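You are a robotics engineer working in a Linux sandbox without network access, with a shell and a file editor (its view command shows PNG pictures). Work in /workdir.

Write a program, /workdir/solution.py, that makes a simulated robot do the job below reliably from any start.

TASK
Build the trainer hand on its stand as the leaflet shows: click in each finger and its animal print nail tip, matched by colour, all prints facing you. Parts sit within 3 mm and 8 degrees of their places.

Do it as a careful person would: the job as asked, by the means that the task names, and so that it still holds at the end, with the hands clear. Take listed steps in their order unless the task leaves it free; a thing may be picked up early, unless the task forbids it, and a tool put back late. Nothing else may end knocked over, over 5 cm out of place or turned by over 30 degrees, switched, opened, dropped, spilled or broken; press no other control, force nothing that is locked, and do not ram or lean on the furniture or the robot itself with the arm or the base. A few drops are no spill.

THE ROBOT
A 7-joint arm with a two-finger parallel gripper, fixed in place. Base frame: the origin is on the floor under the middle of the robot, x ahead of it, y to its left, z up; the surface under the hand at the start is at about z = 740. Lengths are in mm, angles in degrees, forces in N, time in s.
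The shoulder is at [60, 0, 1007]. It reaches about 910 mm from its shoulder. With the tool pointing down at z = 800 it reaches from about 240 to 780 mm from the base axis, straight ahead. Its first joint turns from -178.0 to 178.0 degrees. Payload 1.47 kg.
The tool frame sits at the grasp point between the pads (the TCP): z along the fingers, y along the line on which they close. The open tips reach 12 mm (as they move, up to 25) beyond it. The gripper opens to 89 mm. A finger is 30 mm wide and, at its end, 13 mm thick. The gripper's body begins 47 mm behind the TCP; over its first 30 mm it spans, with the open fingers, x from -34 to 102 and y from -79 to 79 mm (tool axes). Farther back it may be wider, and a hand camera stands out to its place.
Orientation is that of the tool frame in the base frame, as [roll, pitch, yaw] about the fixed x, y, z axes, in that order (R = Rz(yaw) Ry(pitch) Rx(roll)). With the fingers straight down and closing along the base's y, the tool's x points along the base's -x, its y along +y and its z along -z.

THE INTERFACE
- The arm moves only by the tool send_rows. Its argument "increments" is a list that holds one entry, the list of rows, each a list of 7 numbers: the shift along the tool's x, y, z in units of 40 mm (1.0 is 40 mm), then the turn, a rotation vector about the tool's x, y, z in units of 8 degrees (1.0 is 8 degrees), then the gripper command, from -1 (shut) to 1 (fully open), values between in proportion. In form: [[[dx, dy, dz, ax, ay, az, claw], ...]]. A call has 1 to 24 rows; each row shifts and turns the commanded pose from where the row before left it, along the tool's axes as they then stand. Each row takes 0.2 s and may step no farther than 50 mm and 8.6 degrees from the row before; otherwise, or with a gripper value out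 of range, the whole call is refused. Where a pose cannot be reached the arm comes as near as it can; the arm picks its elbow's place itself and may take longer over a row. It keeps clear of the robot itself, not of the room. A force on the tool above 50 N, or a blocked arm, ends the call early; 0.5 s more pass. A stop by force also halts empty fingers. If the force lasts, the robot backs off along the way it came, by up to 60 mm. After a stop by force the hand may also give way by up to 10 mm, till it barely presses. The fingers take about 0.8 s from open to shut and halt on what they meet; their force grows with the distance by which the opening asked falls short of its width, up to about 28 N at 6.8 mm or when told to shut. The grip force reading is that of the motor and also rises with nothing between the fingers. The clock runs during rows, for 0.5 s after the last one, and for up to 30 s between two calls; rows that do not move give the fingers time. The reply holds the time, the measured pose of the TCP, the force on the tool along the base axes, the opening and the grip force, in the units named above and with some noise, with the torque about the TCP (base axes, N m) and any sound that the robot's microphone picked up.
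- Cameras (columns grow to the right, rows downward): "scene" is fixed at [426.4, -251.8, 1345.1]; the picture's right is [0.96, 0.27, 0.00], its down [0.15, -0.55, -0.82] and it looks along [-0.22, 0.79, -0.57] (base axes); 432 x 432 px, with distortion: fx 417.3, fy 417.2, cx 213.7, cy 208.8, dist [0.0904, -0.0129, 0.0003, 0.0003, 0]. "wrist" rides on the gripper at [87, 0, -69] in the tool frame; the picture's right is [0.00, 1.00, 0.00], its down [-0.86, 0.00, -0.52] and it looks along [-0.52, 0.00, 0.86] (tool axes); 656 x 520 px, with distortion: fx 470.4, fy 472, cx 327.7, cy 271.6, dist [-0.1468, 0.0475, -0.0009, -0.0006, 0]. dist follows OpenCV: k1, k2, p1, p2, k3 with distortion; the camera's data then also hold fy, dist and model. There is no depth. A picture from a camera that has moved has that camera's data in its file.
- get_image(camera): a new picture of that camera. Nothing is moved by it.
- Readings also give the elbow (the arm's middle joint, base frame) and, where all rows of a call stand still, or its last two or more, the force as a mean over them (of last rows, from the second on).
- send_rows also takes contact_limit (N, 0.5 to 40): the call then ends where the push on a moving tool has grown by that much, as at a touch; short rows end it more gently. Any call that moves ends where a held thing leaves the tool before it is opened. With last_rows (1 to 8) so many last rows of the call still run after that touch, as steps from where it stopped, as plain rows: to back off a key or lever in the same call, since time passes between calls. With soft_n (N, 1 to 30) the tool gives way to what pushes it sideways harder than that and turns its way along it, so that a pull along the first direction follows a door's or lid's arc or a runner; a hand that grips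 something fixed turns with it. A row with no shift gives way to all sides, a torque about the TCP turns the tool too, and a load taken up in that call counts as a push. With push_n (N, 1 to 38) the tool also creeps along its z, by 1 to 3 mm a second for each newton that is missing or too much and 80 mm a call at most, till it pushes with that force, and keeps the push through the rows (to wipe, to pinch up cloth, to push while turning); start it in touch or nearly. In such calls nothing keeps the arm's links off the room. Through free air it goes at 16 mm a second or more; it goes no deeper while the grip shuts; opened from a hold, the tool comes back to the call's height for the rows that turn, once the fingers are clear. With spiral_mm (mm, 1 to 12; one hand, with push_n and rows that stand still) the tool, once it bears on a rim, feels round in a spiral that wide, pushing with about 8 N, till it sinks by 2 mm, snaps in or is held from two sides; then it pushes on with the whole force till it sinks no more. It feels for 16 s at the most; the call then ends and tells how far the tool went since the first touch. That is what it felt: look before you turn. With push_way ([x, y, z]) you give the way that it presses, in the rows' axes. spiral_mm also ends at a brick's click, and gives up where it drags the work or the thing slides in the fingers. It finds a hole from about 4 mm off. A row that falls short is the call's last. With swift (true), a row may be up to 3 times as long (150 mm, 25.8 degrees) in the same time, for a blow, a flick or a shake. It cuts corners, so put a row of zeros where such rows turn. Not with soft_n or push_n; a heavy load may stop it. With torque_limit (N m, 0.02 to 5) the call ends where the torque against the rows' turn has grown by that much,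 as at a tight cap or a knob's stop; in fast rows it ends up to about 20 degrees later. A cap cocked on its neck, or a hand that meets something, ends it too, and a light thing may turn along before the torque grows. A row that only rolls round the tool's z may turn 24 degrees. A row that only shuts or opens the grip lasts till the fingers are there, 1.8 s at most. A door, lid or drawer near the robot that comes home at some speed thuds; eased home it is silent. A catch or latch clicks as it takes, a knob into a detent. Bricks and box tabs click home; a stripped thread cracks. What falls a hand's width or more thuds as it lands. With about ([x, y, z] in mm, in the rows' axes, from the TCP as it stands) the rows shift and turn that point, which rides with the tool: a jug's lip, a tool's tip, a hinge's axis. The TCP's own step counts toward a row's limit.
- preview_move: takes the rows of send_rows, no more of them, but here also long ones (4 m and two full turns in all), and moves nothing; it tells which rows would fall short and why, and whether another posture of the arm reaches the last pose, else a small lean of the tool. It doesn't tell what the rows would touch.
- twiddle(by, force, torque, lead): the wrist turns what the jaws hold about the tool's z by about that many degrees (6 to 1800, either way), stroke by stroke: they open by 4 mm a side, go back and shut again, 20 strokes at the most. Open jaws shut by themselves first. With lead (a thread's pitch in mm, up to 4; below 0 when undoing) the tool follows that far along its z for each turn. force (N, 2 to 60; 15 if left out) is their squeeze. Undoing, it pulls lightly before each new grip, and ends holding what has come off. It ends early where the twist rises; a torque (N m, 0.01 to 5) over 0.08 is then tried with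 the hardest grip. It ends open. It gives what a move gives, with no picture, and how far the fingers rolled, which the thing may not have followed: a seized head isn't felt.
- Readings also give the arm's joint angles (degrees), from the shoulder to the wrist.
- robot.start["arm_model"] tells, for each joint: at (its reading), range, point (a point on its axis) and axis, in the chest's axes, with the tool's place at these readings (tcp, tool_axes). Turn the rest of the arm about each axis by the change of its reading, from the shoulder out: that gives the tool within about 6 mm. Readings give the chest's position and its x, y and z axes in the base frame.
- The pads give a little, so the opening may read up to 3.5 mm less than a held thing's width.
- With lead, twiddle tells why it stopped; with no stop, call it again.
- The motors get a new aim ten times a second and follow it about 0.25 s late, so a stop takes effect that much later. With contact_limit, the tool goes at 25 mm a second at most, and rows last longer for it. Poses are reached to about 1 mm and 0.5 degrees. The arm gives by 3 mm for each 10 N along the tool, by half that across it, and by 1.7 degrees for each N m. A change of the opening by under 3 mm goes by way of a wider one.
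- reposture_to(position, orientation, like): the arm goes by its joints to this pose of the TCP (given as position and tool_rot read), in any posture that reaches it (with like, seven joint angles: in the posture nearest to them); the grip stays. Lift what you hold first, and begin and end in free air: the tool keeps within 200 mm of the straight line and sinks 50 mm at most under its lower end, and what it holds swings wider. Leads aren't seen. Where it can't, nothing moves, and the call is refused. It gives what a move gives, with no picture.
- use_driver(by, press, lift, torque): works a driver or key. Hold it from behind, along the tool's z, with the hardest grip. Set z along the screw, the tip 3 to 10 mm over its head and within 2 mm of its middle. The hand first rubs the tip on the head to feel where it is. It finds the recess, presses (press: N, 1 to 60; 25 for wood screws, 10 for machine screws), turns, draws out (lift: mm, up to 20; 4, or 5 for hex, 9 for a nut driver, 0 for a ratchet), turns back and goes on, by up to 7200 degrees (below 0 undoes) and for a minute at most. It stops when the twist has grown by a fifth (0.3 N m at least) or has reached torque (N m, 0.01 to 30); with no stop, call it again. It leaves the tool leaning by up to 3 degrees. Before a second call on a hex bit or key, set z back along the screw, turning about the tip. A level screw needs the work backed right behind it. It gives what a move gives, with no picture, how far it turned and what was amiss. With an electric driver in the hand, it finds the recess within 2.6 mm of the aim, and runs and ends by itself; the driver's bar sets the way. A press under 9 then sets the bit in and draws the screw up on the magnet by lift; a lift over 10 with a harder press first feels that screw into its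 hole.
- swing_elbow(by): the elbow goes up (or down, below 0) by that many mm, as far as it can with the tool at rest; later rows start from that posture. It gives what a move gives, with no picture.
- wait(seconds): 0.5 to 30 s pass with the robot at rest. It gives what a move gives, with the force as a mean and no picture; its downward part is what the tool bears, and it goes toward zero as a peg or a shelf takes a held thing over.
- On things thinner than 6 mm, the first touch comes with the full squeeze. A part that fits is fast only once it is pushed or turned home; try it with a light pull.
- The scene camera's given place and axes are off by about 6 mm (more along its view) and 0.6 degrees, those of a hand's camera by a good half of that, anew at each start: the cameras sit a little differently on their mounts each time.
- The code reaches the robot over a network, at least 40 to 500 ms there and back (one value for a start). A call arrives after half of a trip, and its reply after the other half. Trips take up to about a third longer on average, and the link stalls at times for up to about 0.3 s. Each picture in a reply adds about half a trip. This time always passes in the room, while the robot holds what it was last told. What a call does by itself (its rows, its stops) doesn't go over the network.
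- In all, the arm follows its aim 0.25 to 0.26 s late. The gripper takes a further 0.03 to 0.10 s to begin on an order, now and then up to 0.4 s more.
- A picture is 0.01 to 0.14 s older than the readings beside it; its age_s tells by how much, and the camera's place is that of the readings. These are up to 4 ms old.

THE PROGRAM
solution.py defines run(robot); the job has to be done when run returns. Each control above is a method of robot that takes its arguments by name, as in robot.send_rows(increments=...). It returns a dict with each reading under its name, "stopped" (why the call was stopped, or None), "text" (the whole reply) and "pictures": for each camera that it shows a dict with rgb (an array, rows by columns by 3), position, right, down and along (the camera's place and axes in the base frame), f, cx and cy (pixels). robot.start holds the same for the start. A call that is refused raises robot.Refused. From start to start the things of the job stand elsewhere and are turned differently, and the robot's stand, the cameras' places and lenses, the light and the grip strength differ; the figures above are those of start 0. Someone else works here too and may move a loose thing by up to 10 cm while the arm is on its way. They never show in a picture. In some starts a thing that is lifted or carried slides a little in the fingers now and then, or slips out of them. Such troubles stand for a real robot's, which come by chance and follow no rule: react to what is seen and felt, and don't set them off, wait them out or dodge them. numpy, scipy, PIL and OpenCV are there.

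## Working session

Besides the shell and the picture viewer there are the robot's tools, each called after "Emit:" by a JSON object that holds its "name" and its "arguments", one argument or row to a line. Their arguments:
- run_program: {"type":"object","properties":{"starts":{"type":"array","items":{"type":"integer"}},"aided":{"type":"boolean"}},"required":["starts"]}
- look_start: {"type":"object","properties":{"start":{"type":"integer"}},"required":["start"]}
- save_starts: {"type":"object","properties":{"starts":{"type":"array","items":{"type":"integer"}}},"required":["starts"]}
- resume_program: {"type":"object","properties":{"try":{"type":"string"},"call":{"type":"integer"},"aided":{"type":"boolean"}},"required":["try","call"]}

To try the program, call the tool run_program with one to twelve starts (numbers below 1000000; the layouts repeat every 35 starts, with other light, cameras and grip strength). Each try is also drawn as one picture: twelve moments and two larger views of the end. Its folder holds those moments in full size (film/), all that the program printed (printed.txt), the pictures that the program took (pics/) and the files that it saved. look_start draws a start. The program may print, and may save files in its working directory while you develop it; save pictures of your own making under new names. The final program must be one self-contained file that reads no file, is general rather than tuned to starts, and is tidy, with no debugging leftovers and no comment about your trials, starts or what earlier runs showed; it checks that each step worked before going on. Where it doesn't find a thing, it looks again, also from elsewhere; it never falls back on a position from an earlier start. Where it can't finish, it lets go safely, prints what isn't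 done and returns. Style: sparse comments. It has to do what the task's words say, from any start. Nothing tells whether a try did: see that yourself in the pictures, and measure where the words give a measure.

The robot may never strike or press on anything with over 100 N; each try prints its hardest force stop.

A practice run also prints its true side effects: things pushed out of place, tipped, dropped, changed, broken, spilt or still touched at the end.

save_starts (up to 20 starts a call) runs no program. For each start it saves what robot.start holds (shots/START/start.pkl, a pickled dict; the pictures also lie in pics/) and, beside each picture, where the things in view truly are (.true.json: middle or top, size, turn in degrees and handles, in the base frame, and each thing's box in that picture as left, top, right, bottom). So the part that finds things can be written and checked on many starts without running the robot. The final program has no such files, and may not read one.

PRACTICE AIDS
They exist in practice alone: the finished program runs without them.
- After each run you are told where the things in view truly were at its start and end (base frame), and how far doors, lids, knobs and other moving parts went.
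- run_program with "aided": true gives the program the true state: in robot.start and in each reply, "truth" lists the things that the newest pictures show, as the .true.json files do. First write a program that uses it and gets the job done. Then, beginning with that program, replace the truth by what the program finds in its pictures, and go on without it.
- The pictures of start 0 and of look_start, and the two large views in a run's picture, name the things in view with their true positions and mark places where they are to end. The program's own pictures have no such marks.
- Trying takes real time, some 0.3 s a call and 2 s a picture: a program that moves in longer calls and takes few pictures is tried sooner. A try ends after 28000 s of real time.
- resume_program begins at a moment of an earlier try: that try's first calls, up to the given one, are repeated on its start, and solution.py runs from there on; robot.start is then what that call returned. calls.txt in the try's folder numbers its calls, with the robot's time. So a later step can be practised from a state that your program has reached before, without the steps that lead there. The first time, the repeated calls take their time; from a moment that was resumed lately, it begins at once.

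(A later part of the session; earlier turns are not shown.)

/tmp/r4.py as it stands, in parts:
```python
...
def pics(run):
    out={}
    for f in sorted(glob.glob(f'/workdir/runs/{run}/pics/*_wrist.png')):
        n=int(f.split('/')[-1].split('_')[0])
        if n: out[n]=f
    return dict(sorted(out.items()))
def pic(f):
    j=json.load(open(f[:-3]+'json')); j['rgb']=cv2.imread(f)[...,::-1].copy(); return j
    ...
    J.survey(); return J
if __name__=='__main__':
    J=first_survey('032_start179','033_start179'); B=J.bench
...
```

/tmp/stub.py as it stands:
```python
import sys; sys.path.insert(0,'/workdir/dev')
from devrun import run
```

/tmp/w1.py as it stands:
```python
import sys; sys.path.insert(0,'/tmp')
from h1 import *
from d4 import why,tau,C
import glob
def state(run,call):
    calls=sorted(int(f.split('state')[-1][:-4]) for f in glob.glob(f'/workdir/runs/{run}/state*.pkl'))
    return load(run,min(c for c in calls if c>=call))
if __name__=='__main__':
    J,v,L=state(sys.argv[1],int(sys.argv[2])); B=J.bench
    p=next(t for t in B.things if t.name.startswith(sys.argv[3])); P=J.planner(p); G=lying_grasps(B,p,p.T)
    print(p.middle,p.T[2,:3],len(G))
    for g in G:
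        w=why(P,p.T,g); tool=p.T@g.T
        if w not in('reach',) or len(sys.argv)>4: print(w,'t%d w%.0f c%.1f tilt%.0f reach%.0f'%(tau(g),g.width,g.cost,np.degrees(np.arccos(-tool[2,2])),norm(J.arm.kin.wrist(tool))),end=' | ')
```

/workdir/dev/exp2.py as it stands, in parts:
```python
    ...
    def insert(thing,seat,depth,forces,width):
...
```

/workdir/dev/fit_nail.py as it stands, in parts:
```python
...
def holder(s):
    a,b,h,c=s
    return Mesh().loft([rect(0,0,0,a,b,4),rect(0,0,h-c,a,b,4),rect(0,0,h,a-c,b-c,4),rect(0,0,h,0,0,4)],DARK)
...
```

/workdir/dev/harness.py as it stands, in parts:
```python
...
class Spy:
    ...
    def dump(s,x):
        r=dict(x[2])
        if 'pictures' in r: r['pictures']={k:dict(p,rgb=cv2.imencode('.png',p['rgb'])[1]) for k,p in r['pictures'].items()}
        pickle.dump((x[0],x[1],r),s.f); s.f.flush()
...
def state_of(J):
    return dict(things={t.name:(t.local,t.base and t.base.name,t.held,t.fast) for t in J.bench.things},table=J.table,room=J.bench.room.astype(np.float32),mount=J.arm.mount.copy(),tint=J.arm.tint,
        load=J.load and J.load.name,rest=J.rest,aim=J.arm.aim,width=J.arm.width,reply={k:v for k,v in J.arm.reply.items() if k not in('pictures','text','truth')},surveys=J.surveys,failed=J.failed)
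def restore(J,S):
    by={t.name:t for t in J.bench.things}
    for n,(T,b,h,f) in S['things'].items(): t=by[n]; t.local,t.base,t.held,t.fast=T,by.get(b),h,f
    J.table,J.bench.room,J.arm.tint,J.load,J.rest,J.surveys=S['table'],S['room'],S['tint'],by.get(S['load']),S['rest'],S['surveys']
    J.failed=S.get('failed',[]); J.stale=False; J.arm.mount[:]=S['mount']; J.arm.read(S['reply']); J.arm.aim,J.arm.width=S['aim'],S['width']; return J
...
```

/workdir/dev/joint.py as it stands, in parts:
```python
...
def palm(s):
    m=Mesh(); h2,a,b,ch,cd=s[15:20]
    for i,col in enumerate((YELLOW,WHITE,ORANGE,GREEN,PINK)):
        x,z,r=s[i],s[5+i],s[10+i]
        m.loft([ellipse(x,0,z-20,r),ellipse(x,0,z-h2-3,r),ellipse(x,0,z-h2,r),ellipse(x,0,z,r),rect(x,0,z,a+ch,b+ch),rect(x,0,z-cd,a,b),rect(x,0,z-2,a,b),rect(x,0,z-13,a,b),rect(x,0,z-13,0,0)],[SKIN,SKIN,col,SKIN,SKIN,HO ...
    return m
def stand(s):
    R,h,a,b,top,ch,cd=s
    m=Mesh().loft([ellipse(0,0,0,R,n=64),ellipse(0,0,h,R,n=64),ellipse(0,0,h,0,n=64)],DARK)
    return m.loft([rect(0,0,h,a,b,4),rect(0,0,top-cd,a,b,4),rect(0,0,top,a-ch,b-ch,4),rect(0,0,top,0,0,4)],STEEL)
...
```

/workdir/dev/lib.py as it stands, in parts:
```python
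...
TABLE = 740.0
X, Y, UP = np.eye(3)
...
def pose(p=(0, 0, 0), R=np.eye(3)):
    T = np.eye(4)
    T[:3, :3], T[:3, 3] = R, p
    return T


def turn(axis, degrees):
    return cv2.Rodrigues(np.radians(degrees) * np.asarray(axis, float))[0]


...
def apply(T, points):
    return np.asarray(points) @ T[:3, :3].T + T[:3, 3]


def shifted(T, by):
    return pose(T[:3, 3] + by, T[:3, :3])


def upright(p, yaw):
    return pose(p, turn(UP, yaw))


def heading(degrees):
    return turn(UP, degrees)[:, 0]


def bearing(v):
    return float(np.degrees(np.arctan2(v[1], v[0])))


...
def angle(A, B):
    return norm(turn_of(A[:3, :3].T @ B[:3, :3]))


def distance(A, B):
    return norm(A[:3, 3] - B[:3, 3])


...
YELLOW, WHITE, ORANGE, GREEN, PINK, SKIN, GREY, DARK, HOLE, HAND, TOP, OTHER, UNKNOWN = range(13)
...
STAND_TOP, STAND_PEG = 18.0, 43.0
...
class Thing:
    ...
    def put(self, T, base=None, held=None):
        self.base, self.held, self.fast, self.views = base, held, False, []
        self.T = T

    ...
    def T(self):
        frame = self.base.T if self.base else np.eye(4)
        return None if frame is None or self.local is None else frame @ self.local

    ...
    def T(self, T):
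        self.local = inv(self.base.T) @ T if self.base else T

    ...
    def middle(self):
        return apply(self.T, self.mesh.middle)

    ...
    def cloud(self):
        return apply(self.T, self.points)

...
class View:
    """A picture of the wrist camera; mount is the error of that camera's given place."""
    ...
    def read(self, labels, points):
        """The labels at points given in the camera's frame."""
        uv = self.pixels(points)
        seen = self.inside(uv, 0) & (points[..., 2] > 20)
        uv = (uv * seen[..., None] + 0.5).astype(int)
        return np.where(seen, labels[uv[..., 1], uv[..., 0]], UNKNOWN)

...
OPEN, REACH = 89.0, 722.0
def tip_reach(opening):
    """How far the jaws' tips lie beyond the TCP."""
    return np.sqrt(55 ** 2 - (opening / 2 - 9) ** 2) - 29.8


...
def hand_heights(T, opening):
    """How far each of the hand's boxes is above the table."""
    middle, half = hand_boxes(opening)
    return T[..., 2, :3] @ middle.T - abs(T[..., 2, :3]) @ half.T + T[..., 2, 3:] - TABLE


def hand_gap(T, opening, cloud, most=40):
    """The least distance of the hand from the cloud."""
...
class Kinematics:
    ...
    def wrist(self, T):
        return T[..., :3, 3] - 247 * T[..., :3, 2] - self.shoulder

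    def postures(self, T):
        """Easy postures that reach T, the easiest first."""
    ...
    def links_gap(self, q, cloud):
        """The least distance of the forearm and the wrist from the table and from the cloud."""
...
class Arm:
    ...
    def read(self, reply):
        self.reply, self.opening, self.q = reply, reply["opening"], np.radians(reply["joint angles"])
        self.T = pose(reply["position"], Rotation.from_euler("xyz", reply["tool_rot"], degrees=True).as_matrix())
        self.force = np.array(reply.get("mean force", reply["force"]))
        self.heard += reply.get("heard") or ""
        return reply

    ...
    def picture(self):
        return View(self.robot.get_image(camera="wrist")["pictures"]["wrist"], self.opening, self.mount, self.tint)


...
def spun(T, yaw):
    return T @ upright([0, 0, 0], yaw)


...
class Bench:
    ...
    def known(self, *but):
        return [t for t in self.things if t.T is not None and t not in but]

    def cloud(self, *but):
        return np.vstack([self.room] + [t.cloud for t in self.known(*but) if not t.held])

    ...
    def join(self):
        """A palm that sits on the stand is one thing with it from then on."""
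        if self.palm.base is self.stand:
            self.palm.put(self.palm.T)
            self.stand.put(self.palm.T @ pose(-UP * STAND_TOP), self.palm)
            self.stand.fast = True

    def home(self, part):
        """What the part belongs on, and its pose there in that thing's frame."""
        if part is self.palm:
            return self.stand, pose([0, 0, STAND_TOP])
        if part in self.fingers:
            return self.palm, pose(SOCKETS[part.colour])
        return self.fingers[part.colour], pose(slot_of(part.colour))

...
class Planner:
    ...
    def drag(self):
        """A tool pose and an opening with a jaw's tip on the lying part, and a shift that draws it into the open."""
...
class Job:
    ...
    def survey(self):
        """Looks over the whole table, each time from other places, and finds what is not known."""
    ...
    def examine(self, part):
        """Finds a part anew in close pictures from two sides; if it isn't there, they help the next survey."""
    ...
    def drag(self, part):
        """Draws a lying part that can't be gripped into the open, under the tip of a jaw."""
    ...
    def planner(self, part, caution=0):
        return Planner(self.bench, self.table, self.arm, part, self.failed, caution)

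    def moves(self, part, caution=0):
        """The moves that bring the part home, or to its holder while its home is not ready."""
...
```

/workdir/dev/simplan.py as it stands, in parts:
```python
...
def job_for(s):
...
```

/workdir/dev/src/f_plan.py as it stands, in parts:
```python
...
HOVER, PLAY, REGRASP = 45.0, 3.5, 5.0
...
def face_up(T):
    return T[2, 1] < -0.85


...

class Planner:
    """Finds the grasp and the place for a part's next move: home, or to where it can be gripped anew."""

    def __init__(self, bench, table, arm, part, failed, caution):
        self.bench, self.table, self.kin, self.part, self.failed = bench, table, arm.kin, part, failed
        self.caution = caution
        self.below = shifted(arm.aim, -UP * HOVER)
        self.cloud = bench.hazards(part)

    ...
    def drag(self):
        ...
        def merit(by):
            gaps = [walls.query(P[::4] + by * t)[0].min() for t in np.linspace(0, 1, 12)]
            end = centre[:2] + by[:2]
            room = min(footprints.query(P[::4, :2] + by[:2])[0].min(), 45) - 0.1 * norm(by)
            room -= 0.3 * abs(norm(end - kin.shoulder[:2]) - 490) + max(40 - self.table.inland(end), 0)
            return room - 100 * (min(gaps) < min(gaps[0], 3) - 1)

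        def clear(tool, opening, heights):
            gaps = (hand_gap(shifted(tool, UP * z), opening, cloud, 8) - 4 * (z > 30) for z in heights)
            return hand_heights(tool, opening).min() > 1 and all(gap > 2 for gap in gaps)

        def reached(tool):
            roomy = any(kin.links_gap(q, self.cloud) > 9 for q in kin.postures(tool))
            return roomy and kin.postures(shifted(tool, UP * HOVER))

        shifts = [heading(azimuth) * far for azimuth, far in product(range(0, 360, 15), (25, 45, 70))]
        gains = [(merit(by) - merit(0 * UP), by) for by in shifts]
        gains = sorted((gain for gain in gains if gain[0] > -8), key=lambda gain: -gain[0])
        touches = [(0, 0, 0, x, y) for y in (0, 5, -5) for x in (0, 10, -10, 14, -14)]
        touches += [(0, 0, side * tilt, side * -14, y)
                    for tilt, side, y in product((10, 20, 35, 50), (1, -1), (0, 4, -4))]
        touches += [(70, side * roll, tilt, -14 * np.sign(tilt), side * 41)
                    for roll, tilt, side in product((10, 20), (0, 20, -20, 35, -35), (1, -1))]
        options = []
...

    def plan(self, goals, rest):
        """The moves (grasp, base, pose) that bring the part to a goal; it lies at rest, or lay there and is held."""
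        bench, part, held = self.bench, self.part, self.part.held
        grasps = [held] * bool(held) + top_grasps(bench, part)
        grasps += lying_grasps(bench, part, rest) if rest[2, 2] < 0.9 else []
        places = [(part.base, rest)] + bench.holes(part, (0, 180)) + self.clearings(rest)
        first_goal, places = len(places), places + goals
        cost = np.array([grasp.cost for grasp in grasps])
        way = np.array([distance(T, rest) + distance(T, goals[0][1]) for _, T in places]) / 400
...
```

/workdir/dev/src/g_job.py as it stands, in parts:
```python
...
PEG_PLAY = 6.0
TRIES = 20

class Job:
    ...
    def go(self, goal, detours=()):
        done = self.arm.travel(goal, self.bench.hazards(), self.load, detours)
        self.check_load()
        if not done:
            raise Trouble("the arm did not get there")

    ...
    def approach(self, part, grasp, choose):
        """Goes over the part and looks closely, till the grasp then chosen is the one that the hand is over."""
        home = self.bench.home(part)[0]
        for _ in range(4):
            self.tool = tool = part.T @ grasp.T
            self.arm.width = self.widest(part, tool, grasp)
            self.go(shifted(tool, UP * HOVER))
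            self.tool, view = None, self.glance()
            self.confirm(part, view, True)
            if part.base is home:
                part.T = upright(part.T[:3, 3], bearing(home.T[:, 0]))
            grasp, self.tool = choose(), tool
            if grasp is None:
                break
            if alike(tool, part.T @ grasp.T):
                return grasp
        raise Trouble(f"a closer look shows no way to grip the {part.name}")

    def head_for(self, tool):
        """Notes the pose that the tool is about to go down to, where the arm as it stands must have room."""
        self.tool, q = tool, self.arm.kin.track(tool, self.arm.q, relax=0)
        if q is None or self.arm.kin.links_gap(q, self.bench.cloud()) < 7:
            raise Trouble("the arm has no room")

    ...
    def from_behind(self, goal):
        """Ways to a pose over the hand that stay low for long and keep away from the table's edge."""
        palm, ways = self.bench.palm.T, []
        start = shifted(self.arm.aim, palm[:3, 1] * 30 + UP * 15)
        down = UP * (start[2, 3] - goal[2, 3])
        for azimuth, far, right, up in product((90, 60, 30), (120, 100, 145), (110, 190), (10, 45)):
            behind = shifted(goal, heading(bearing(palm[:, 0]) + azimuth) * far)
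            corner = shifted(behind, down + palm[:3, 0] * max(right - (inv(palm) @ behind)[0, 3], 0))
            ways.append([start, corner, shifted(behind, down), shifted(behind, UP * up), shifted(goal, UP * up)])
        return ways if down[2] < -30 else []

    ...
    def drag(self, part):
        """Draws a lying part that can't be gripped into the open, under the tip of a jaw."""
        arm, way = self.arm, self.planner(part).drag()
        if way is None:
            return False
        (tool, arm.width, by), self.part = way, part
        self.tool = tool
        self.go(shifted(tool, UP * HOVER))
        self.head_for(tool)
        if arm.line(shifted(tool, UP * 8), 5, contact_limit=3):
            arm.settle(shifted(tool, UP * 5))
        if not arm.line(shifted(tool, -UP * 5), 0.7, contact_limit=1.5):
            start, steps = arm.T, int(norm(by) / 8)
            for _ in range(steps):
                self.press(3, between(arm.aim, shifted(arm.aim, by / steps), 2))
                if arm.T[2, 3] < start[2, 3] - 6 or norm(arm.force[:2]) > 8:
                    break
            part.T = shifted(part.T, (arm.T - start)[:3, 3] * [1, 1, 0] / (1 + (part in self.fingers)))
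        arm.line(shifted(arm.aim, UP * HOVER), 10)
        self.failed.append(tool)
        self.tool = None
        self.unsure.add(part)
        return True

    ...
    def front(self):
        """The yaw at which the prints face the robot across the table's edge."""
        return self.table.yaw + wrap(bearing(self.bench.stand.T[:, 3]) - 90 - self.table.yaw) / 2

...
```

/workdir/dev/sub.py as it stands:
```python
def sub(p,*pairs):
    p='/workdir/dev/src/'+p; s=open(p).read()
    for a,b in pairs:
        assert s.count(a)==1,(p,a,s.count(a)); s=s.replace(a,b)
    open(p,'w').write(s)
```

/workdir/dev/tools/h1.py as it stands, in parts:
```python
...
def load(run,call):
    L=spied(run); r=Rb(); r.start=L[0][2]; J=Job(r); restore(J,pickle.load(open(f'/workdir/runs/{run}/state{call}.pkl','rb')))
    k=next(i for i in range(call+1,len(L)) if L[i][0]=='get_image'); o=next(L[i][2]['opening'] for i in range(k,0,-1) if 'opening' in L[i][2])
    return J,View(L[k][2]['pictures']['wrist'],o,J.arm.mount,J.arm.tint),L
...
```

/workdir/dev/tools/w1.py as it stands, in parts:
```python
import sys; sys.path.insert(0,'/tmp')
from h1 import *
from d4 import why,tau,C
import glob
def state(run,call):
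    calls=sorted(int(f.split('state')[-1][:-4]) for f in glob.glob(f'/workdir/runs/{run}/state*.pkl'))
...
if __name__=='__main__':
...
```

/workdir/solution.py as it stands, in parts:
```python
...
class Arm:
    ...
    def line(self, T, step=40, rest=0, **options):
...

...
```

```bash
cat > /tmp/r5.py <<'E'
import sys; sys.path.insert(0,'/tmp')
from r4 import *
def feed(J,run,nums):
    P=pics(run); F=[P[n] for n in nums]; A=J.arm
    A.line=lambda *a,**k:True; A.travel=lambda *a,**k:True
    A.picture=lambda: View(pic(F.pop(0)),89,A.mount,A.tint); J.look_at=lambda *a,**k:A.picture()
def build(run,start,later):
    r=Rb(); r.start=pickle.load(open(f'/workdir/shots/{start}/start.pkl','rb')); J=Job(r)
    feed(J,run,list(pics(run))[:9]); J.survey(); B=J.bench
    return J
def seat_all(J,xy,yaw,but):
    B=J.bench
    B.stand.put(upright([*xy,TABLE],yaw)); B.palm.put(B.stand.T@pose([0,0,STAND_TOP]),B.stand); B.join()
    for p in B.fingers+B.nails:
        b,s=B.home(p)
        if p is but: p.put(None); B.handled[p]=np.eye(4); continue
        p.put(b.T@s,b); p.fast=True
if __name__=='__main__':
    for run,st,xy,yaw,sv in (('036_start191',191,(317,491),-43,[700,702,704,706,708,712,715]),('036_start190',190,(323,464),-38,[477,479,481,483,485,489,492])):
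        J=build(run,st,sv); B=J.bench; p=B.nails[GREEN]; seat_all(J,xy,yaw,p)
        feed(J,run,sv); J.survey(); print(p.T is not None and (p.middle,p.T[2,:3]))
        pickle.dump(state_of(J),open(f'/tmp/s{st}.pkl','wb'))
E
cd /workdir/dev; time /tmp/py /tmp/r5.py
```

```text
(array([387.1 , 464.54, 741.62]), array([-0.06,  1.  , -0.03]))Traceback (most recent call last):
  File "/tmp/r5.py", line 21, in <module>
    feed(J,run,sv); J.survey(); print(p.T is not None and (p.middle,p.T[2,:3]))
                    ~~~~~~~~^^
  File "/workdir/dev/lib.py", line 1597, in survey
    self.check_hand()
    ~~~~~~~~~~~~~~~^^
  File "/workdir/dev/lib.py", line 1620, in check_hand
    self.give_up_on(part, f"the {part.name} does not show in its place")
    ~~~~~~~~~~~~~~~^^^^^^^^^^^^^^^^^^^^^^^^^^^^^^^^^^^^^^^^^^^^^^^^^^^^^
  File "/workdir/dev/lib.py", line 1672, in give_up_on
    raise Trouble(why)
lib.Trouble: the tiger nail tip does not show in its place

real	1m49.251s
user	1m42.307s
sys	0m0.810s
```

```bash
cd /workdir/dev; sed -i "s/for run,st,xy,yaw,sv in (('036_start191',191,(317,491),-43,\[700,702,704,706,708,712,715\]),('036_start190',190,(323,464),-38,\[477,479,481,483,485,489,492\])):/for run,st,xy,yaw,sv in (('036_start190',190,(323,464),-38,[585,587,589,591,593,597,600]),):/" /tmp/r5.py; /tmp/py /tmp/r5.py > /tmp/o190.txt 2>&1 &
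cat > /tmp/r6.py <<'E'
import sys; sys.path.insert(0,'/tmp')
from r5 import *
def get(st):
    r=Rb(); r.start=pickle.load(open(f'/workdir/shots/{st}/start.pkl','rb')); J=Job(r); restore(J,pickle.load(open(f'/tmp/s{st}.pkl','rb'))); J.bench.stand.fast=True
    return J
if __name__=='__main__':
  J=get(191); B=J.bench; p=B.nails[GREEN]; B.handled[p]=np.eye(4)
  for pcs in ([717,720],[740,744],[764,768],[788,792],[811,815]):
    feed(J,'036_start191',pcs); J.examine(p); print(p.middle,bearing(p.T[:,2]),p.T[2,:3],len(J.moves(p)))
    tool,o,by=J.planner(p).drag(); J.failed.append(tool)
    P=p.cloud; c=P.mean(0); top=np.r_[c[:2],P[norm(P[:,:2]-c[:2],axis=1)<6,2].max()]
    print('  open',o,'by',by,'tool z',tool[:3,2],'x',tool[:3,0],'top in tool',apply(inv(tool),top),'heights',hand_heights(tool,o)[:2],'gap',hand_gap(tool,o,B.cloud(p)))
E
time /tmp/py /tmp/r6.py; wait; cat /tmp/o190.txt
```

```text
[386.87 463.46 740.79] 27.161676897094083 [-0.06  1.   -0.01] 0
  open 0 by [ -0. -70.   0.] tool z [-0.74  0.2  -0.64] x [-0.62  0.17  0.77] top in tool [-14.     0.    24.46] heights [1.38 1.38] gap 2.006696739087669
[386.21 461.22 740.98] 26.328774750676565 [-0.07  1.   -0.01] 0
  open 0 by [ -0. -70.   0.] tool z [-0.66  0.38 -0.64] x [-0.56  0.32  0.77] top in tool [-14.     0.    24.46] heights [1.63 1.63] gap 2.1717728076731433
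[385.61 461.94 740.78] 26.58417962786139 [-0.06  1.   -0.02] 0
(array([369.47, 533.77, 742.12]), array([ 0.02,  1.  , -0.05]))Traceback (most recent call last):
  File "/tmp/r6.py", line 10, in <module>
    tool,o,by=J.planner(p).drag(); J.failed.append(tool)
    ^^^^^^^^^
TypeError: cannot unpack non-iterable NoneType object

real	0m31.668s
user	0m27.560s
sys	0m0.197s
```

```bash
cd /workdir/dev; cp -r src /tmp/src_036; cat > /tmp/e1.py <<'E'
import sys; sys.path.insert(0,'/workdir/dev')
from sub import sub
s=open('/workdir/dev/src/f_plan.py').read()
a=s.index("        shifts = [heading(azimuth) * far for azimuth, far in product(range(0, 360, 15)")
b=s.index("    def plan(self, goals, rest):")
new='''        holders = [t for t in (self.bench.finger_holder, self.bench.tip_holder) if t.T is not None]
        holders.sort(key=lambda holder: norm(holder.cloud - centre, axis=1).min())
        yaws = np.arange(0, 360, 15) + (bearing(holders[0].T[:, 0]) if holders else 0)
        shifts = [heading(azimuth) * far for azimuth, far in product(yaws, (25, 45, 70))]
        gains = [(merit(by) - merit(0 * UP), by) for by in shifts]
        gains = sorted((gain for gain in gains if gain[0] > -8), key=lambda gain: -gain[0])
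        options = []
        for (cost, opening, R, point), yaw in product(touches(), yaws):
            tool = pose(top) @ spun(np.eye(4), yaw) @ pose(R=R) @ pose(-point)
            if len(options) > 11 or norm(kin.wrist(tool)) > REACH:
                continue
            if clear(tool, opening, (0, 20, HOVER, 75, 105, 135)) and reached(tool):
                cost += 15 * sum(distance(tool, T) < 20 and angle(tool, T) < 30 for T in self.failed)
                cost += 8 * (2.5 - hand_gap(shifted(tool, -UP * 2.5), opening, cloud, 2.5))
                for gain, by in gains:
                    way = (clear(shifted(tool, by * t), opening, (0, HOVER)) for t in (1, 0.25, 0.5, 0.75))
                    if all(way) and reached(shifted(tool, by)):
                        options.append((gain - cost, tool, opening, by))
                        break
        return max(options, key=lambda option: option[0])[1:] if options else None

'''
s=s[:a]+new+s[b:]
t='''def touches():
    """Ways to set the jaws' ends, or one of them, on a part: cost, opening, the tool's turn and the touching point."""
    ways = [(0, 0, 0, x, y) for x, y in product((0, 10, -10, 14, -14), (0, 5, -5))]
    ways += [(0, 0, side * tilt, side * -14, y) for tilt, side, y in product((10, 20, 35, 50), (1, -1), (0, 4, -4))]
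    ways += [(opening, side * 1.5, 0, x, side * y)
             for opening, side, x, y in product((60, 85), (1, -1), (0, 11, -11), (4, 1, 7))]
    ways += [(70, side * roll, tilt, -14 * np.sign(tilt), side * 6)
             for roll, tilt, side in product((1.5, 10, 20), (0, 20, -20, 35, -35), (1, -1))]
    found = [(abs(x) / 4 + abs(abs(y) - 4 * (opening > 0)) + opening / 20 + (abs(roll) + abs(tilt)) / 2, opening,
              turn(X, 180 + roll) @ turn(Y, tilt), np.array([x, y + np.sign(y) * opening / 2, tip_reach(opening)]))
             for opening, roll, tilt, x, y in ways]
    return sorted(found, key=lambda touch: touch[0])


class Planner:'''
s=s.replace("class Planner:",t)
open('/workdir/dev/src/f_plan.py','w').write(s)
E
/tmp/py /tmp/e1.py; ./build.sh
cat > /tmp/r7.py <<'E'
import sys; sys.path.insert(0,'/tmp')
from r6 import *
def show(J,p):
    t0=time.time(); w=J.planner(p).drag()
    if w is None: print('  none %.0fs'%(time.time()-t0)); return
    tool,o,by=w; J.failed.append(tool)
    P=p.cloud; c=P.mean(0); top=np.r_[c[:2],P[norm(P[:,:2]-c[:2],axis=1)<6,2].max()]
    print('  open',o,'by',by,'tool z',tool[:3,2],'x',tool[:3,0],'top in tool',apply(inv(tool),top),'h',hand_heights(tool,o)[:2],'gap %.1f %.0fs'%(hand_gap(tool,o,J.bench.cloud(p)),time.time()-t0))
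    return w
if __name__=='__main__':
  st=int(sys.argv[1]); J=get(st); B=J.bench; p=B.nails[GREEN]; B.handled[p]=np.eye(4)
  for pcs in {191:([717,720],[740,744],[764,768]),190:([494,497],[540,544],[578,582],[714,717])}[st]:
    feed(J,'036_start%d'%st,pcs); J.examine(p); print(p.middle,bearing(p.T[:,2]),p.T[2,:3],len(J.moves(p))); show(J,p)
E
/tmp/py /tmp/r7.py 190 > /tmp/o190.txt 2>&1 & /tmp/py /tmp/r7.py 191; wait; cat /tmp/o190.txt; cat simplan.py | head -60
```

```text
[386.87 463.46 740.79] 27.161676897094083 [-0.06  1.   -0.01] 0
  open 85 by [  0.23 -70.     0.  ] tool z [ 0.02 -0.02 -1.  ] x [-0.7  -0.71  0.  ] top in tool [11.   49.5  13.82] h [1.99 4.56] gap 7.1 11s
[386.21 461.22 740.98] 26.328774750676565 [-0.07  1.   -0.01] 0
  open 85 by [  0.23 -70.     0.  ] tool z [ 0.02 -0.02 -1.  ] x [0.7  0.71 0.  ] top in tool [-11.   -46.5   13.82] h [4.73 2.16] gap 4.5 12s
[385.61 461.94 740.78] 26.58417962786139 [-0.06  1.   -0.02] 0
  open 85 by [  0.23 -70.     0.  ] tool z [ 0.02 -0.02 -1.  ] x [-0.7  -0.71  0.  ] top in tool [11.   49.5  13.82] h [1.95 4.52] gap 6.4 11s
[372.55 524.82 741.43] 135.86124281958976 [-0.06  1.    0.  ] 0
  open 70 by [ 32.15 -31.49   0.  ] tool z [-0.29  0.19 -0.94] x [-0.82  0.45  0.34] top in tool [-14.   -41.    18.67] h [4.44 2.27] gap 5.0 15s
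[373.48 523.87 741.62] 138.60275728626473 [-0.04  1.   -0.04] 0
  open 70 by [ 32.15 -31.48   0.  ] tool z [-0.29  0.19 -0.94] x [ 0.82 -0.45 -0.34] top in tool [14.   41.   18.67] h [2.31 4.49] gap 5.2 15s
[368.83 533.98 741.38] 136.0355915018702 [-0.02  1.   -0.03] 0
  open 70 by [-24.19   6.29   0.  ] tool z [ 0.42 -0.39 -0.82] x [ 0.57 -0.59  0.57] top in tool [-14.    41.    18.67] h [1.71 3.89] gap 2.1 13s
[368.72 536.47 740.57] 140.32620007868695 [-0.1   0.99 -0.02] 0
  none 12s
from harness import *
from layouts import truth
import json
class FakeTable(Table):
    def __init__(s): pass
def bench_for(s):
    T={}
    for k in (s,s+35):
        try: T={**truth(k),**T}
        except Exception: pass
    B=Bench(); mi,ri=T['trainer middle finger'],T['trainer ring finger']
    U=lambda t:upright([*t['centre'][:2],740],t['yaw'])
    B.stand.put(U(T['hand stand'])); B.tip_holder.put(U(T['snake nail tip'])); B.finger_holder.put(U(mi)@pose([44.5,0,0]))
    if 'trainer palm' in T: B.palm.put(U(T['trainer palm'])@pose([14.5,0,0]))
    for i,f in enumerate(B.fingers):
        t=T['trainer '+f.name]
        if t['tilt']<30: f.put(B.finger_holder.T@pose([44.5*[-2,1,-1,2,0][i],0,20]),B.finger_holder)
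        else:
            r=f.lying(0 if t['tilt']>80 else 60); A=upright([0,0,740],t['yaw'])@r; f.put(shifted(A,(np.array(t['centre'])-apply(A,f.mesh.middle))*[1,1,0]))
    import glob
    for fn in glob.glob('/tmp/bench_*'):
        if int(fn[:-4].split('start')[1])%35==s and s!=13:
            P,tab,room=pickle.load(open(fn,'rb'))
            for t in B.things[:9]:
                if P[t.name][0] is not None: t.put(P[t.name][0],B.finger_holder if P[t.name][1] else None)
            if '014' in fn:
                for i,n in enumerate(B.nails): n.put(B.tip_holder.T@pose([35.5*[1,-2,2,0,-1][i],0,20]),B.tip_holder)
                B.room=room; return B,tab
    for i,n in enumerate(B.nails): n.put(B.tip_holder.T@pose([35.5*[1,-2,2,0,-1][i],0,20]),B.tip_holder)
    tab=FakeTable(); tab.yaw=-45; back,left=tab.back,tab.left=heading(45)[:2],heading(135)[:2]
    d,sd=np.mgrid[372:1000:5,-300:560:5]; tab.xy=d[...,None]*back+sd[...,None]*left; tab.bare=np.ones(d.shape,bool)
    t=T.get('trainer hand leaflet')
    if t is None:
        far=max((x.cloud[:,:2]@back).max() for x in B.known()); t=dict(centre=[*(back*(far+25+96)+left*(B.finger_holder.T[:2,3]@left)),873],yaw=-45,size=[420,193,265],tilt=0)
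    g=np.mgrid[-210:211:10,0:194:10].reshape(2,-1).T
    B.room=apply(upright([*t['centre'][:2],740],t['yaw']),np.c_[g[:,0],g[:,1]-96,np.minimum(20+1.5*g[:,1],270)])
    return B,tab
class Rb: pass
def job_for(s):
    r=Rb(); r.start=pickle.load(open(f'/workdir/shots/{s}/start.pkl','rb')); J=Job(r); B,tab=bench_for(s)
    if B.palm.T is None: B.palm.put(upright([100,600,740],0))
    J.bench,J.table,J.stale,J.part=B,tab,False,B.palm; J.arm.tint=np.zeros(3); J.fingers=[B.fingers[c] for c in (0,1,4,3,2)]; J.nails=[B.nails[c] for c in (0,4,1,3,2)]
    J.out=[]
    def pick(p,g):
        J.e=g.cost+J.planner(p).effort(p.T,g)
        if p.base is B.home(p)[0] and g.square and p is not B.palm: p.fast=True; J.out.append('!%.0f'%J.e); return
        J.rest,J.load=p.T,p; p.put(inv(g.T),held=g)
    def place(b,T):
        p=J.load; g=p.held; J.load=None; e=J.e+J.planner(p).effort(T,g); p.put(T,b); home=b is B.home(p)[0]; B.join()
        p.fast=home and p is not B.palm and (g.square or p in B.nails)
        if not(home and g.square and e<3): J.out.append('%s:%s%s%d/%.0f'%(p.name[:2],'.' if home else 'H' if b else 'S','E' if g.width>50 else '',round(np.degrees(np.arccos(-g.T[2,2]))),e))
    def face(): B.palm.T=upright(B.palm.T[:3,3],J.front())
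    def survey(): J.stale=False; J.out.append('?'); J.setbacks.update([p for p in J.setbacks]*TRIES)
    J.pick,J.place,J.face_front,J.survey,J.check_hand=pick,place,face,survey,lambda:0
    return J
def finish(J):
    for _ in range(80):
        if not J.advance(): break
    return ' '.join(J.out+['FAIL '+p.name for p in J.fingers+J.nails if not p.fast])
if __name__=='__main__':
```

```bash
cd /workdir/dev; cat > /tmp/r8.py <<'E'
import sys; sys.path.insert(0,'/tmp')
from r6 import *
J=get(190); B=J.bench; p=B.nails[GREEN]; B.handled[p]=np.eye(4)
feed(J,'036_start190',[714,717]); J.examine(p); PL=J.planner(p); kin=PL.kin
pickle.dump(state_of(J),open('/tmp/s190b.pkl','wb'))
P=p.cloud; c=P.mean(0); top=np.r_[c[:2],P[norm(P[:,:2]-c[:2],axis=1)<6,2].max()]; print(top, apply(inv(B.finger_holder.T),top))
y0=bearing(B.finger_holder.T[:,0])
def who(tool,o):
    r=[]
    for t in B.known(p)+[None]:
        cl=t.cloud if t else B.room
        g=min(hand_gap(shifted(tool,UP*z),o,cl,8)-4*(z>30) for z in (0,20,45,75,105,135))
        if g<=2: r.append('%s %.1f'%(t.name[:8] if t else 'room',g))
    return r
for cost,o,R,pt in touches():
    if o==0 or R[2,2]>-.93: continue
    for yaw in (y0,y0+180):
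        tool=pose(top)@spun(np.eye(4),yaw)@pose(R=R)@pose(-pt)
        if (tool[:3,3]-top)@B.finger_holder.T[:3,1]<0: continue
        print(o,pt,'z',tool[:3,2],'h%.1f'%hand_heights(tool,o).min(),'reach %.0f'%norm(kin.wrist(tool)),who(tool,o),[round(kin.links_gap(q,PL.cloud)) for q in kin.postures(tool)])
E
/tmp/py /tmp/r8.py | cut -c1-170
```

```text
[369.22 536.21 742.05] [ 84.97 -29.89   3.24]
60 [ 0.   34.   21.03] z [ 0.02  0.02 -1.  ] h1.8 reach 645 ['finger h 1.9'] [-12]
60 [  0.   -34.    21.03] z [ 0.02  0.02 -1.  ] h1.8 reach 645 ['finger h 1.9'] [-12]
85 [ 0.   46.5  13.82] z [ 0.02  0.02 -1.  ] h1.8 reach 658 ['finger h 1.9'] [-10]
85 [  0.   -46.5   13.82] z [ 0.02  0.02 -1.  ] h1.8 reach 658 ['finger h 1.9'] [-10]
70 [ 0.   41.   18.67] z [ 0.02  0.02 -1.  ] h1.9 reach 652 ['finger h 0.0'] [-10]
70 [  0.   -41.    18.67] z [ 0.02  0.02 -1.  ] h1.9 reach 652 ['finger h 0.0'] [-10]
60 [11.   34.   21.03] z [ 0.02  0.02 -1.  ] h1.8 reach 648 ['finger h 1.9'] [-13]
60 [-11.    34.    21.03] z [ 0.02  0.02 -1.  ] h1.8 reach 643 ['finger h 1.9'] [-10]
60 [ 11.   -34.    21.03] z [ 0.02  0.02 -1.  ] h1.8 reach 643 ['finger h 1.9'] [-10]
60 [-11.   -34.    21.03] z [ 0.02  0.02 -1.  ] h1.8 reach 648 ['finger h 1.9'] [-13]
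60 [ 0.   31.   21.03] z [ 0.02  0.02 -1.  ] h1.7 reach 642 [] [-14]
60 [ 0.   37.   21.03] z [ 0.02  0.02 -1.  ] h1.9 reach 648 ['finger h 0.0'] [-11]
60 [  0.   -31.    21.03] z [ 0.02  0.02 -1.  ] h1.7 reach 642 [] [-14]
60 [  0.   -37.    21.03] z [ 0.02  0.02 -1.  ] h1.9 reach 648 ['finger h 0.0'] [-11]
85 [11.   46.5  13.82] z [ 0.02  0.02 -1.  ] h1.8 reach 660 ['finger h 1.9'] [-11]
85 [-11.    46.5   13.82] z [ 0.02  0.02 -1.  ] h1.8 reach 655 ['finger h 1.9'] [-7]
85 [ 11.   -46.5   13.82] z [ 0.02  0.02 -1.  ] h1.8 reach 655 ['finger h 1.9'] [-7]
85 [-11.   -46.5   13.82] z [ 0.02  0.02 -1.  ] h1.8 reach 660 ['finger h 1.9'] [-11]
85 [ 0.   43.5  13.82] z [ 0.02  0.02 -1.  ] h1.7 reach 655 [] [-12]
85 [ 0.   49.5  13.82] z [ 0.02  0.02 -1.  ] h1.9 reach 660 ['finger h 0.0'] [-8]
85 [  0.   -43.5   13.82] z [ 0.02  0.02 -1.  ] h1.7 reach 655 [] [-12]
85 [  0.   -49.5   13.82] z [ 0.02  0.02 -1.  ] h1.9 reach 660 ['finger h 0.0'] [-8]
60 [11.   31.   21.03] z [ 0.02  0.02 -1.  ] h1.7 reach 645 [] [-15]
60 [11.   37.   21.03] z [ 0.02  0.02 -1.  ] h1.9 reach 651 ['finger h 0.0'] [-11]
60 [-11.    31.    21.03] z [ 0.02  0.02 -1.  ] h1.7 reach 640 [] [-12]
60 [-11.    37.    21.03] z [ 0.02  0.02 -1.  ] h1.9 reach 646 ['finger h 0.0'] [-8]
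60 [ 11.   -31.    21.03] z [ 0.02  0.02 -1.  ] h1.7 reach 640 [] [-12]
60 [ 11.   -37.    21.03] z [ 0.02  0.02 -1.  ] h1.9 reach 646 ['finger h 0.0'] [-8]
60 [-11.   -31.    21.03] z [ 0.02  0.02 -1.  ] h1.7 reach 645 [] [-15]
60 [-11.   -37.    21.03] z [ 0.02  0.02 -1.  ] h1.9 reach 651 ['finger h 0.0'] [-11]
70 [ 0.   41.   18.67] z [ 0.12  0.12 -0.98] h0.8 reach 614 ['finger h 0.0'] [-37]
70 [  0.   -41.    18.67] z [ 0.12  0.12 -0.98] h0.8 reach 614 ['finger h 0.0'] [-37]
85 [11.   43.5  13.82] z [ 0.02  0.02 -1.  ] h1.7 reach 657 [] [-13]
85 [11.   49.5  13.82] z [ 0.02  0.02 -1.  ] h1.9 reach 663 ['finger h 0.0'] [-9]
85 [-11.    43.5   13.82] z [ 0.02  0.02 -1.  ] h1.7 reach 652 [] [-9]
85 [-11.    49.5   13.82] z [ 0.02  0.02 -1.  ] h1.9 reach 658 ['finger h 0.0'] [-6]
85 [ 11.   -43.5   13.82] z [ 0.02  0.02 -1.  ] h1.7 reach 652 [] [-9]
85 [ 11.   -49.5   13.82] z [ 0.02  0.02 -1.  ] h1.9 reach 658 ['finger h 0.0'] [-6]
85 [-11.   -43.5   13.82] z [ 0.02  0.02 -1.  ] h1.7 reach 657 [] [-13]
85 [-11.   -49.5   13.82] z [ 0.02  0.02 -1.  ] h1.9 reach 663 ['finger h 0.0'] [-9]
70 [ 0.   41.   18.67] z [ 0.24  0.24 -0.94] h-0.3 reach 569 ['finger h 0.4', 'middle f -0.4', 'ring fin 0.0', 'index fi 0.8'] [-37]
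70 [  0.   -41.    18.67] z [ 0.24  0.24 -0.94] h-0.3 reach 569 ['finger h 0.4', 'middle f -0.4', 'ring fin 0.0', 'index fi 0.8'] [-37]
70 [-14.    41.    18.67] z [ 0.26 -0.22 -0.94] h1.5 reach 675 ['finger h 0.0'] [4]
70 [-14.   -41.    18.67] z [-0.23  0.26 -0.94] h1.5 reach 638 ['finger h 0.1'] [1]
70 [14.   41.   18.67] z [-0.23  0.26 -0.94] h1.5 reach 638 ['finger h 0.1'] [1]
70 [ 14.   -41.    18.67] z [ 0.26 -0.22 -0.94] h1.5 reach 675 ['finger h 0.0'] [4]
```

```bash
cd /workdir/dev; cat > /tmp/e2.py <<'E'
import sys; sys.path.insert(0,'/workdir/dev')
from sub import sub
sub('f_plan.py',
('''    ways += [(70, side * roll, tilt, -14 * np.sign(tilt), side * 6)
             for roll, tilt, side in product((1.5, 10, 20), (0, 20, -20, 35, -35), (1, -1))]
''','''    ways += [(75, side * roll, tilt, -14 * np.sign(tilt), side * y)
             for roll, tilt, side, y in product((1.5, 10, 20), (0, 20, -20, 33, -33, 45, -45), (1, -1), (4, 1.5))]
'''),
('''                cost += 8 * (2.5 - hand_gap(shifted(tool, -UP * 2.5), opening, cloud, 2.5))
''','''                cost += 8 * (2.5 - hand_gap(shifted(tool, -UP * 2.5), opening, cloud, 2.5))
                cost += 15 * abs(tool[:, 1] @ self.part.T[:, 2]) * (abs(R[2, 0]) > 0.1)
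'''))
sub('g_job.py',("product((90, 60, 30), (120, 100, 145)","product((50, 70, 90, 30), (125, 100, 145)"),("TRIES = 20","TRIES = 30"))
E
/tmp/py /tmp/e2.py; ./build.sh
cat > /tmp/cov.py <<'E'
import sys; sys.path.insert(0,'/tmp')
from simplan import *
def setup(s):
    J=job_for(s); B=J.bench
    B.stand.put(upright(B.stand.T[:3,3],J.front())); B.palm.put(B.stand.T@pose([0,0,18]),B.stand); B.join()
    for p in B.fingers+B.nails:
        b,st=B.home(p); p.put(b.T@st,b); p.fast=True
    return J
def place(J,p,rng):
    B=J.bench; p.put(None); tree=cKDTree(B.cloud(p)[B.cloud(p)[:,2]<765][:,:2])
    while True:
        xy=B.stand.T[:2,3]+heading(J.front()+rng.uniform(-30,210))[:2]*rng.uniform(66,150)
        T=upright([*xy,TABLE],rng.uniform(0,360))@p.rests[rng.integers(2)]; T=shifted(T,np.r_[xy-apply(T,p.mesh.middle)[:2],0])
        d=tree.query(apply(T,p.points)[:,:2])[0].min()
        if 2.2<d<15: p.put(T); return
if __name__=='__main__':
    rng=np.random.default_rng(int(sys.argv[1])); t0=time.time()
    while time.time()-t0<float(sys.argv[2]):
        s=int(rng.integers(35)); 
        try: J=setup(s)
        except Exception as e: continue
        p=J.bench.nails[GREEN]; place(J,p,rng); T0=p.T; out=[]
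        for k in range(4):
            if J.moves(p): out.append('grip'); break
            w=J.planner(p).drag()
            if w is None: out.append('NONE'); pickle.dump((s,p.T),open('/tmp/none_%d_%d.pkl'%(s,abs(p.middle[0])),'wb')); break
            tool,o,by=w; J.failed.append(tool); p.T=shifted(p.T,by); out.append('o%d t%.0f %.0f'%(o,np.degrees(np.arccos(-tool[2,2])),norm(by)))
        print(s,'up' if face_up(T0) else 'prone',apply(inv(J.bench.palm.T)@T0,p.mesh.middle)[:2].round(),out,flush=True)
E
/tmp/py /tmp/cov.py 1 240 > /tmp/c1.txt 2>&1 & /tmp/py /tmp/r7.py 190; /tmp/py /tmp/cov.py 2 170 > /tmp/c2.txt 2>&1; wait; cat /tmp/c1.txt /tmp/c2.txt
```

```text
[372.55 524.82 741.43] 135.86124281958976 [-0.06  1.    0.  ] 0
  open 75 by [ 32.15 -31.49   0.  ] tool z [-0.29  0.19 -0.94] x [-0.82  0.45  0.34] top in tool [-14.   -41.5   17.24] h [4.52 2.22] gap 6.9 17s
[373.48 523.87 741.62] 138.60275728626473 [-0.04  1.   -0.04] 0
  open 75 by [ 32.15 -31.48   0.  ] tool z [-0.29  0.19 -0.94] x [ 0.82 -0.45 -0.34] top in tool [14.   41.5  17.24] h [2.26 4.57] gap 7.2 15s
[368.83 533.98 741.38] 136.0355915018702 [-0.02  1.   -0.03] 0
  open 75 by [-60.87  34.56   0.  ] tool z [ 0.4  -0.37 -0.84] x [ 0.59 -0.6   0.54] top in tool [-14.    41.5   17.24] h [1.69 3.99] gap 4.1 15s
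[368.72 536.47 740.57] 140.32620007868695 [-0.1   0.99 -0.02] 0
  open 75 by [-24.2    6.28   0.  ] tool z [ 0.4  -0.37 -0.84] x [ 0.59 -0.6   0.54] top in tool [-14.    39.    17.24] h [1.27 3.57] gap 4.6 15s
16 up [-74. -24.] ['NONE']
8 up [-68.  38.] ['o0 t50 70', 'grip']
2 up [-77.  30.] ['NONE']
12 up [67. 51.] ['o60 t2 70', 'grip']
28 prone [-73. -29.] ['NONE']
31 prone [-70.  13.] ['NONE']
16 prone [24. 71.] ['o60 t2 70', 'grip']
26 prone [-15.  81.] ['o0 t20 70', 'grip']
2 up [-68.  46.] ['o85 t2 70', 'grip']
8 prone [ 61. 131.] ['o0 t0 70', 'grip']
29 up [36. 73.] ['o60 t2 70', 'grip']
17 up [69. 28.] ['o85 t2 70', 'grip']
18 up [31. 76.] ['o60 t2 70', 'o0 t0 70', 'o0 t0 45', 'grip']
17 up [-73.  13.] ['NONE']
17 up [-79. -31.] ['o0 t50 70', 'grip']
```

```bash
cd /workdir/dev; cat > /tmp/cov2.py <<'E'
import sys; sys.path.insert(0,'/tmp')
from cov import *
import glob,collections
for f in sorted(glob.glob('/tmp/none_*.pkl'))[int(sys.argv[1])::2]:
    s,T=pickle.load(open(f,'rb')); J=setup(s); B=J.bench; p=B.nails[GREEN]; p.put(T); PL=J.planner(p); kin=PL.kin
    P=p.cloud; c=P.mean(0); top=np.r_[c[:2],P[norm(P[:,:2]-c[:2],axis=1)<6,2].max()]; cloud=PL.cloud[norm(PL.cloud-c,axis=1)<380]
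    Cn=collections.Counter(); ex=[]
    for (cost,o,R,pt),yaw in product(touches(),np.arange(0,360,15)):
        tool=pose(top)@spun(np.eye(4),yaw)@pose(R=R)@pose(-pt)
        if norm(kin.wrist(tool))>REACH: r='reach'
        elif hand_heights(tool,o).min()<=1: r='low'
        else:
            r=next(('hit%d'%z for z in (0,20,45,75,105,135) if hand_gap(shifted(tool,UP*z),o,cloud,8)-4*(z>30)<=2),None)
            if r is None:
                Q=kin.postures(tool); r='nopost' if not Q else 'links' if max(kin.links_gap(q,PL.cloud) for q in Q)<=9 else 'ok'
            if r not in('hit0','hit20'): ex.append('%s o%d t%.0f'%(r,o,np.degrees(np.arccos(-R[2,2]))))
        Cn[r]+=1
    print(s,apply(inv(B.palm.T)@T,p.mesh.middle)[:2].round(),dict(Cn),dict(collections.Counter(ex)),flush=True)
E
/tmp/py /tmp/cov2.py 0 > /tmp/c1.txt 2>&1 & /tmp/py /tmp/cov2.py 1; wait; cat /tmp/c1.txt
```

```text
17 [-73.  13.] {'hit0': 2878, 'low': 936, 'hit20': 2} {}
2 [-77.  30.] {'hit0': 2676, 'low': 765, 'reach': 336, 'hit45': 31, 'hit20': 7, 'hit75': 1} {'hit45 o0 t35': 4, 'hit45 o75 t33': 8, 'hit45 o0 t50': 5, 'hit45 o75 t34': 6, 'hit45 o75 t45': 2, 'hit75 o0 t50': 1, 'hit45 o75 t46': 6}
16 [-74. -24.] {'hit0': 2793, 'low': 872, 'hit45': 36, 'hit20': 11, 'reach': 104} {'hit45 o75 t33': 2, 'hit45 o0 t35': 2, 'hit45 o0 t50': 8, 'hit45 o75 t34': 3, 'hit45 o75 t45': 15, 'hit45 o75 t46': 6}
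28 [-73. -29.] {'hit0': 2404, 'low': 1368, 'hit45': 38, 'hit20': 5, 'hit75': 1} {'hit45 o75 t33': 6, 'hit45 o0 t35': 2, 'hit45 o0 t50': 15, 'hit45 o75 t45': 15, 'hit75 o0 t50': 1}
31 [-70.  13.] {'hit0': 2448, 'low': 1368} {}
```

```bash
cd /workdir/dev; cat > /tmp/e3.py <<'E'
import sys; sys.path.insert(0,'/workdir/dev')
from sub import sub
sub('f_plan.py',
('''def touches():
''','''def drawn_back(tool, height):
    """The tool's pose that much higher: it leaves along its own axis, as a part may lie under an overhang."""
    return shifted(tool, tool[:3, 2] / tool[2, 2] * min(height, HOVER) + UP * max(height - HOVER, 0))


def touches():
'''),
("gaps = (hand_gap(shifted(tool, UP * z), opening, cloud, 8) - 4 * (z > 30) for z in heights)","gaps = (hand_gap(drawn_back(tool, z), opening, cloud, 8) - 4 * (z > 30) for z in heights)"),
("return roomy and kin.postures(shifted(tool, UP * HOVER))","return roomy and kin.postures(drawn_back(tool, HOVER))"))
sub('g_job.py',
('''        self.go(shifted(tool, UP * HOVER))
        self.head_for(tool)
        if arm.line(shifted(tool, UP * 8), 5, contact_limit=3):
''','''        self.go(drawn_back(tool, HOVER))
        self.head_for(tool)
        if arm.line(drawn_back(tool, 8), 5, contact_limit=3):
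'''),
('''        arm.line(shifted(arm.aim, UP * HOVER), 10)
        self.failed.append(tool)
''','''        arm.line(drawn_back(arm.aim, HOVER), 10)
        self.failed.append(tool)
'''))
E
/tmp/py /tmp/e3.py; ./build.sh
cat > /tmp/cov3.py <<'E'
import sys; sys.path.insert(0,'/tmp')
from cov import *
import glob
for f in sorted(glob.glob('/tmp/none_*.pkl'))[int(sys.argv[1])::2]:
    s,T=pickle.load(open(f,'rb')); J=setup(s); p=J.bench.nails[GREEN]; p.put(T); w=J.planner(p).drag()
    print(s,apply(inv(J.bench.palm.T)@T,p.mesh.middle)[:2].round(),w and ('o%d t%.0f'%(w[1],np.degrees(np.arccos(-w[0][2,2]))),w[2]),flush=True)
E
/tmp/py /tmp/cov3.py 0 > /tmp/c1.txt 2>&1 & /tmp/py /tmp/cov3.py 1; wait; cat /tmp/c1.txt; cp /tmp/stub.py ../solution.py
```

```text
17 [-73.  13.] ('o75 t45', array([-49.59,  49.4 ,   0.  ]))
2 [-77.  30.] ('o75 t45', array([-67.77,  17.52,   0.  ]))
16 [-74. -24.] ('o75 t33', array([-38.75, -22.88,   0.  ]))
28 [-73. -29.] ('o75 t33', array([-45.,   0.,   0.]))
31 [-70.  13.] None
```

Emit:
{"name": "resume_program", "arguments": {
  "try": "036_start190",
  "call": 478,
  "aided": true
}}

```text
start 190: the program ran to its end; ended at 1650 s after 230 calls; force stops 0; side effects: ph snake on the floor; picture: runs/038_start190/film.png
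truly, at the start (base frame, mm): hand stand middle [323.0, 464.0, 761.0], turned 44.0 degrees; trainer palm middle [161.0, 623.0, 802.0], turned -175.0 degrees; trainer thumb middle [213.0, 759.0, 749.0], turned -161.0 degrees; leopard nail tip middle [558.0, 476.0, 771.0], turned -34.0 degrees; trainer index finger middle [337.0, 724.0, 750.0], turned -138.0 degrees; zebra nail tip middle [470.0, 535.0, 771.0], turned -34.0 degrees; trainer middle finger middle [298.0, 646.0, 789.0], turned -43.0 degrees; tiger nail tip middle [587.0, 456.0, 771.0], turned -34.0 degrees; trainer ring finger middle [395.0, 555.0, 786.0], turned -43.0 degrees; snake nail tip middle [528.0, 496.0, 771.0], turned -34.0 degrees; trainer little finger middle [446.0, 719.0, 749.0], turned -118.0 degrees; cheetah nail tip middle [499.0, 515.0, 771.0], turned -34.0 degrees; finger holder middle [330.0, 615.0, 750.0], turned -43.0 degrees
truly, at the end (base frame, mm): hand stand middle [467.0, 524.0, 761.0], turned -134.0 degrees; trainer palm middle [477.0, 534.0, 820.0], turned -134.0 degrees; trainer thumb middle [513.0, 571.0, 861.0], turned -132.0 degrees; leopard nail tip middle [513.0, 578.0, 886.0], turned -132.0 degrees; trainer index finger middle [491.0, 549.0, 905.0], turned -135.0 degrees; zebra nail tip middle [541.0, 556.0, 771.0], turned -60.0 degrees; trainer middle finger middle [475.0, 532.0, 912.0], turned -133.0 degrees; tiger nail tip middle [472.0, 536.0, 948.0], turned -133.0 degrees; trainer ring finger middle [459.0, 515.0, 906.0], turned -134.0 degrees; snake nail tip middle [-110.0, 406.0, 2.0], turned -61.0 degrees; trainer little finger middle [238.0, 645.0, 749.0], turned 70.0 degrees; cheetah nail tip middle [348.0, 380.0, 742.0], turned -104.0 degrees;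 tip holder middle [575.0, 496.0, 750.0], turned -61.0 degrees; finger holder middle [352.0, 642.0, 750.0], turned -20.0 degrees; tower lid middle [748.0, 281.0, 747.0], turned 135.0 degrees; purple stacking jar middle [684.0, 204.0, 756.0], turned 135.0 degrees
Setback: the tip holder is not where it was
Not fitted: palm, thumb, index finger, little finger, ring finger, middle finger, leopard nail tip, cheetah nail tip, zebra nail tip, snake nail tip, tiger nail tip
```

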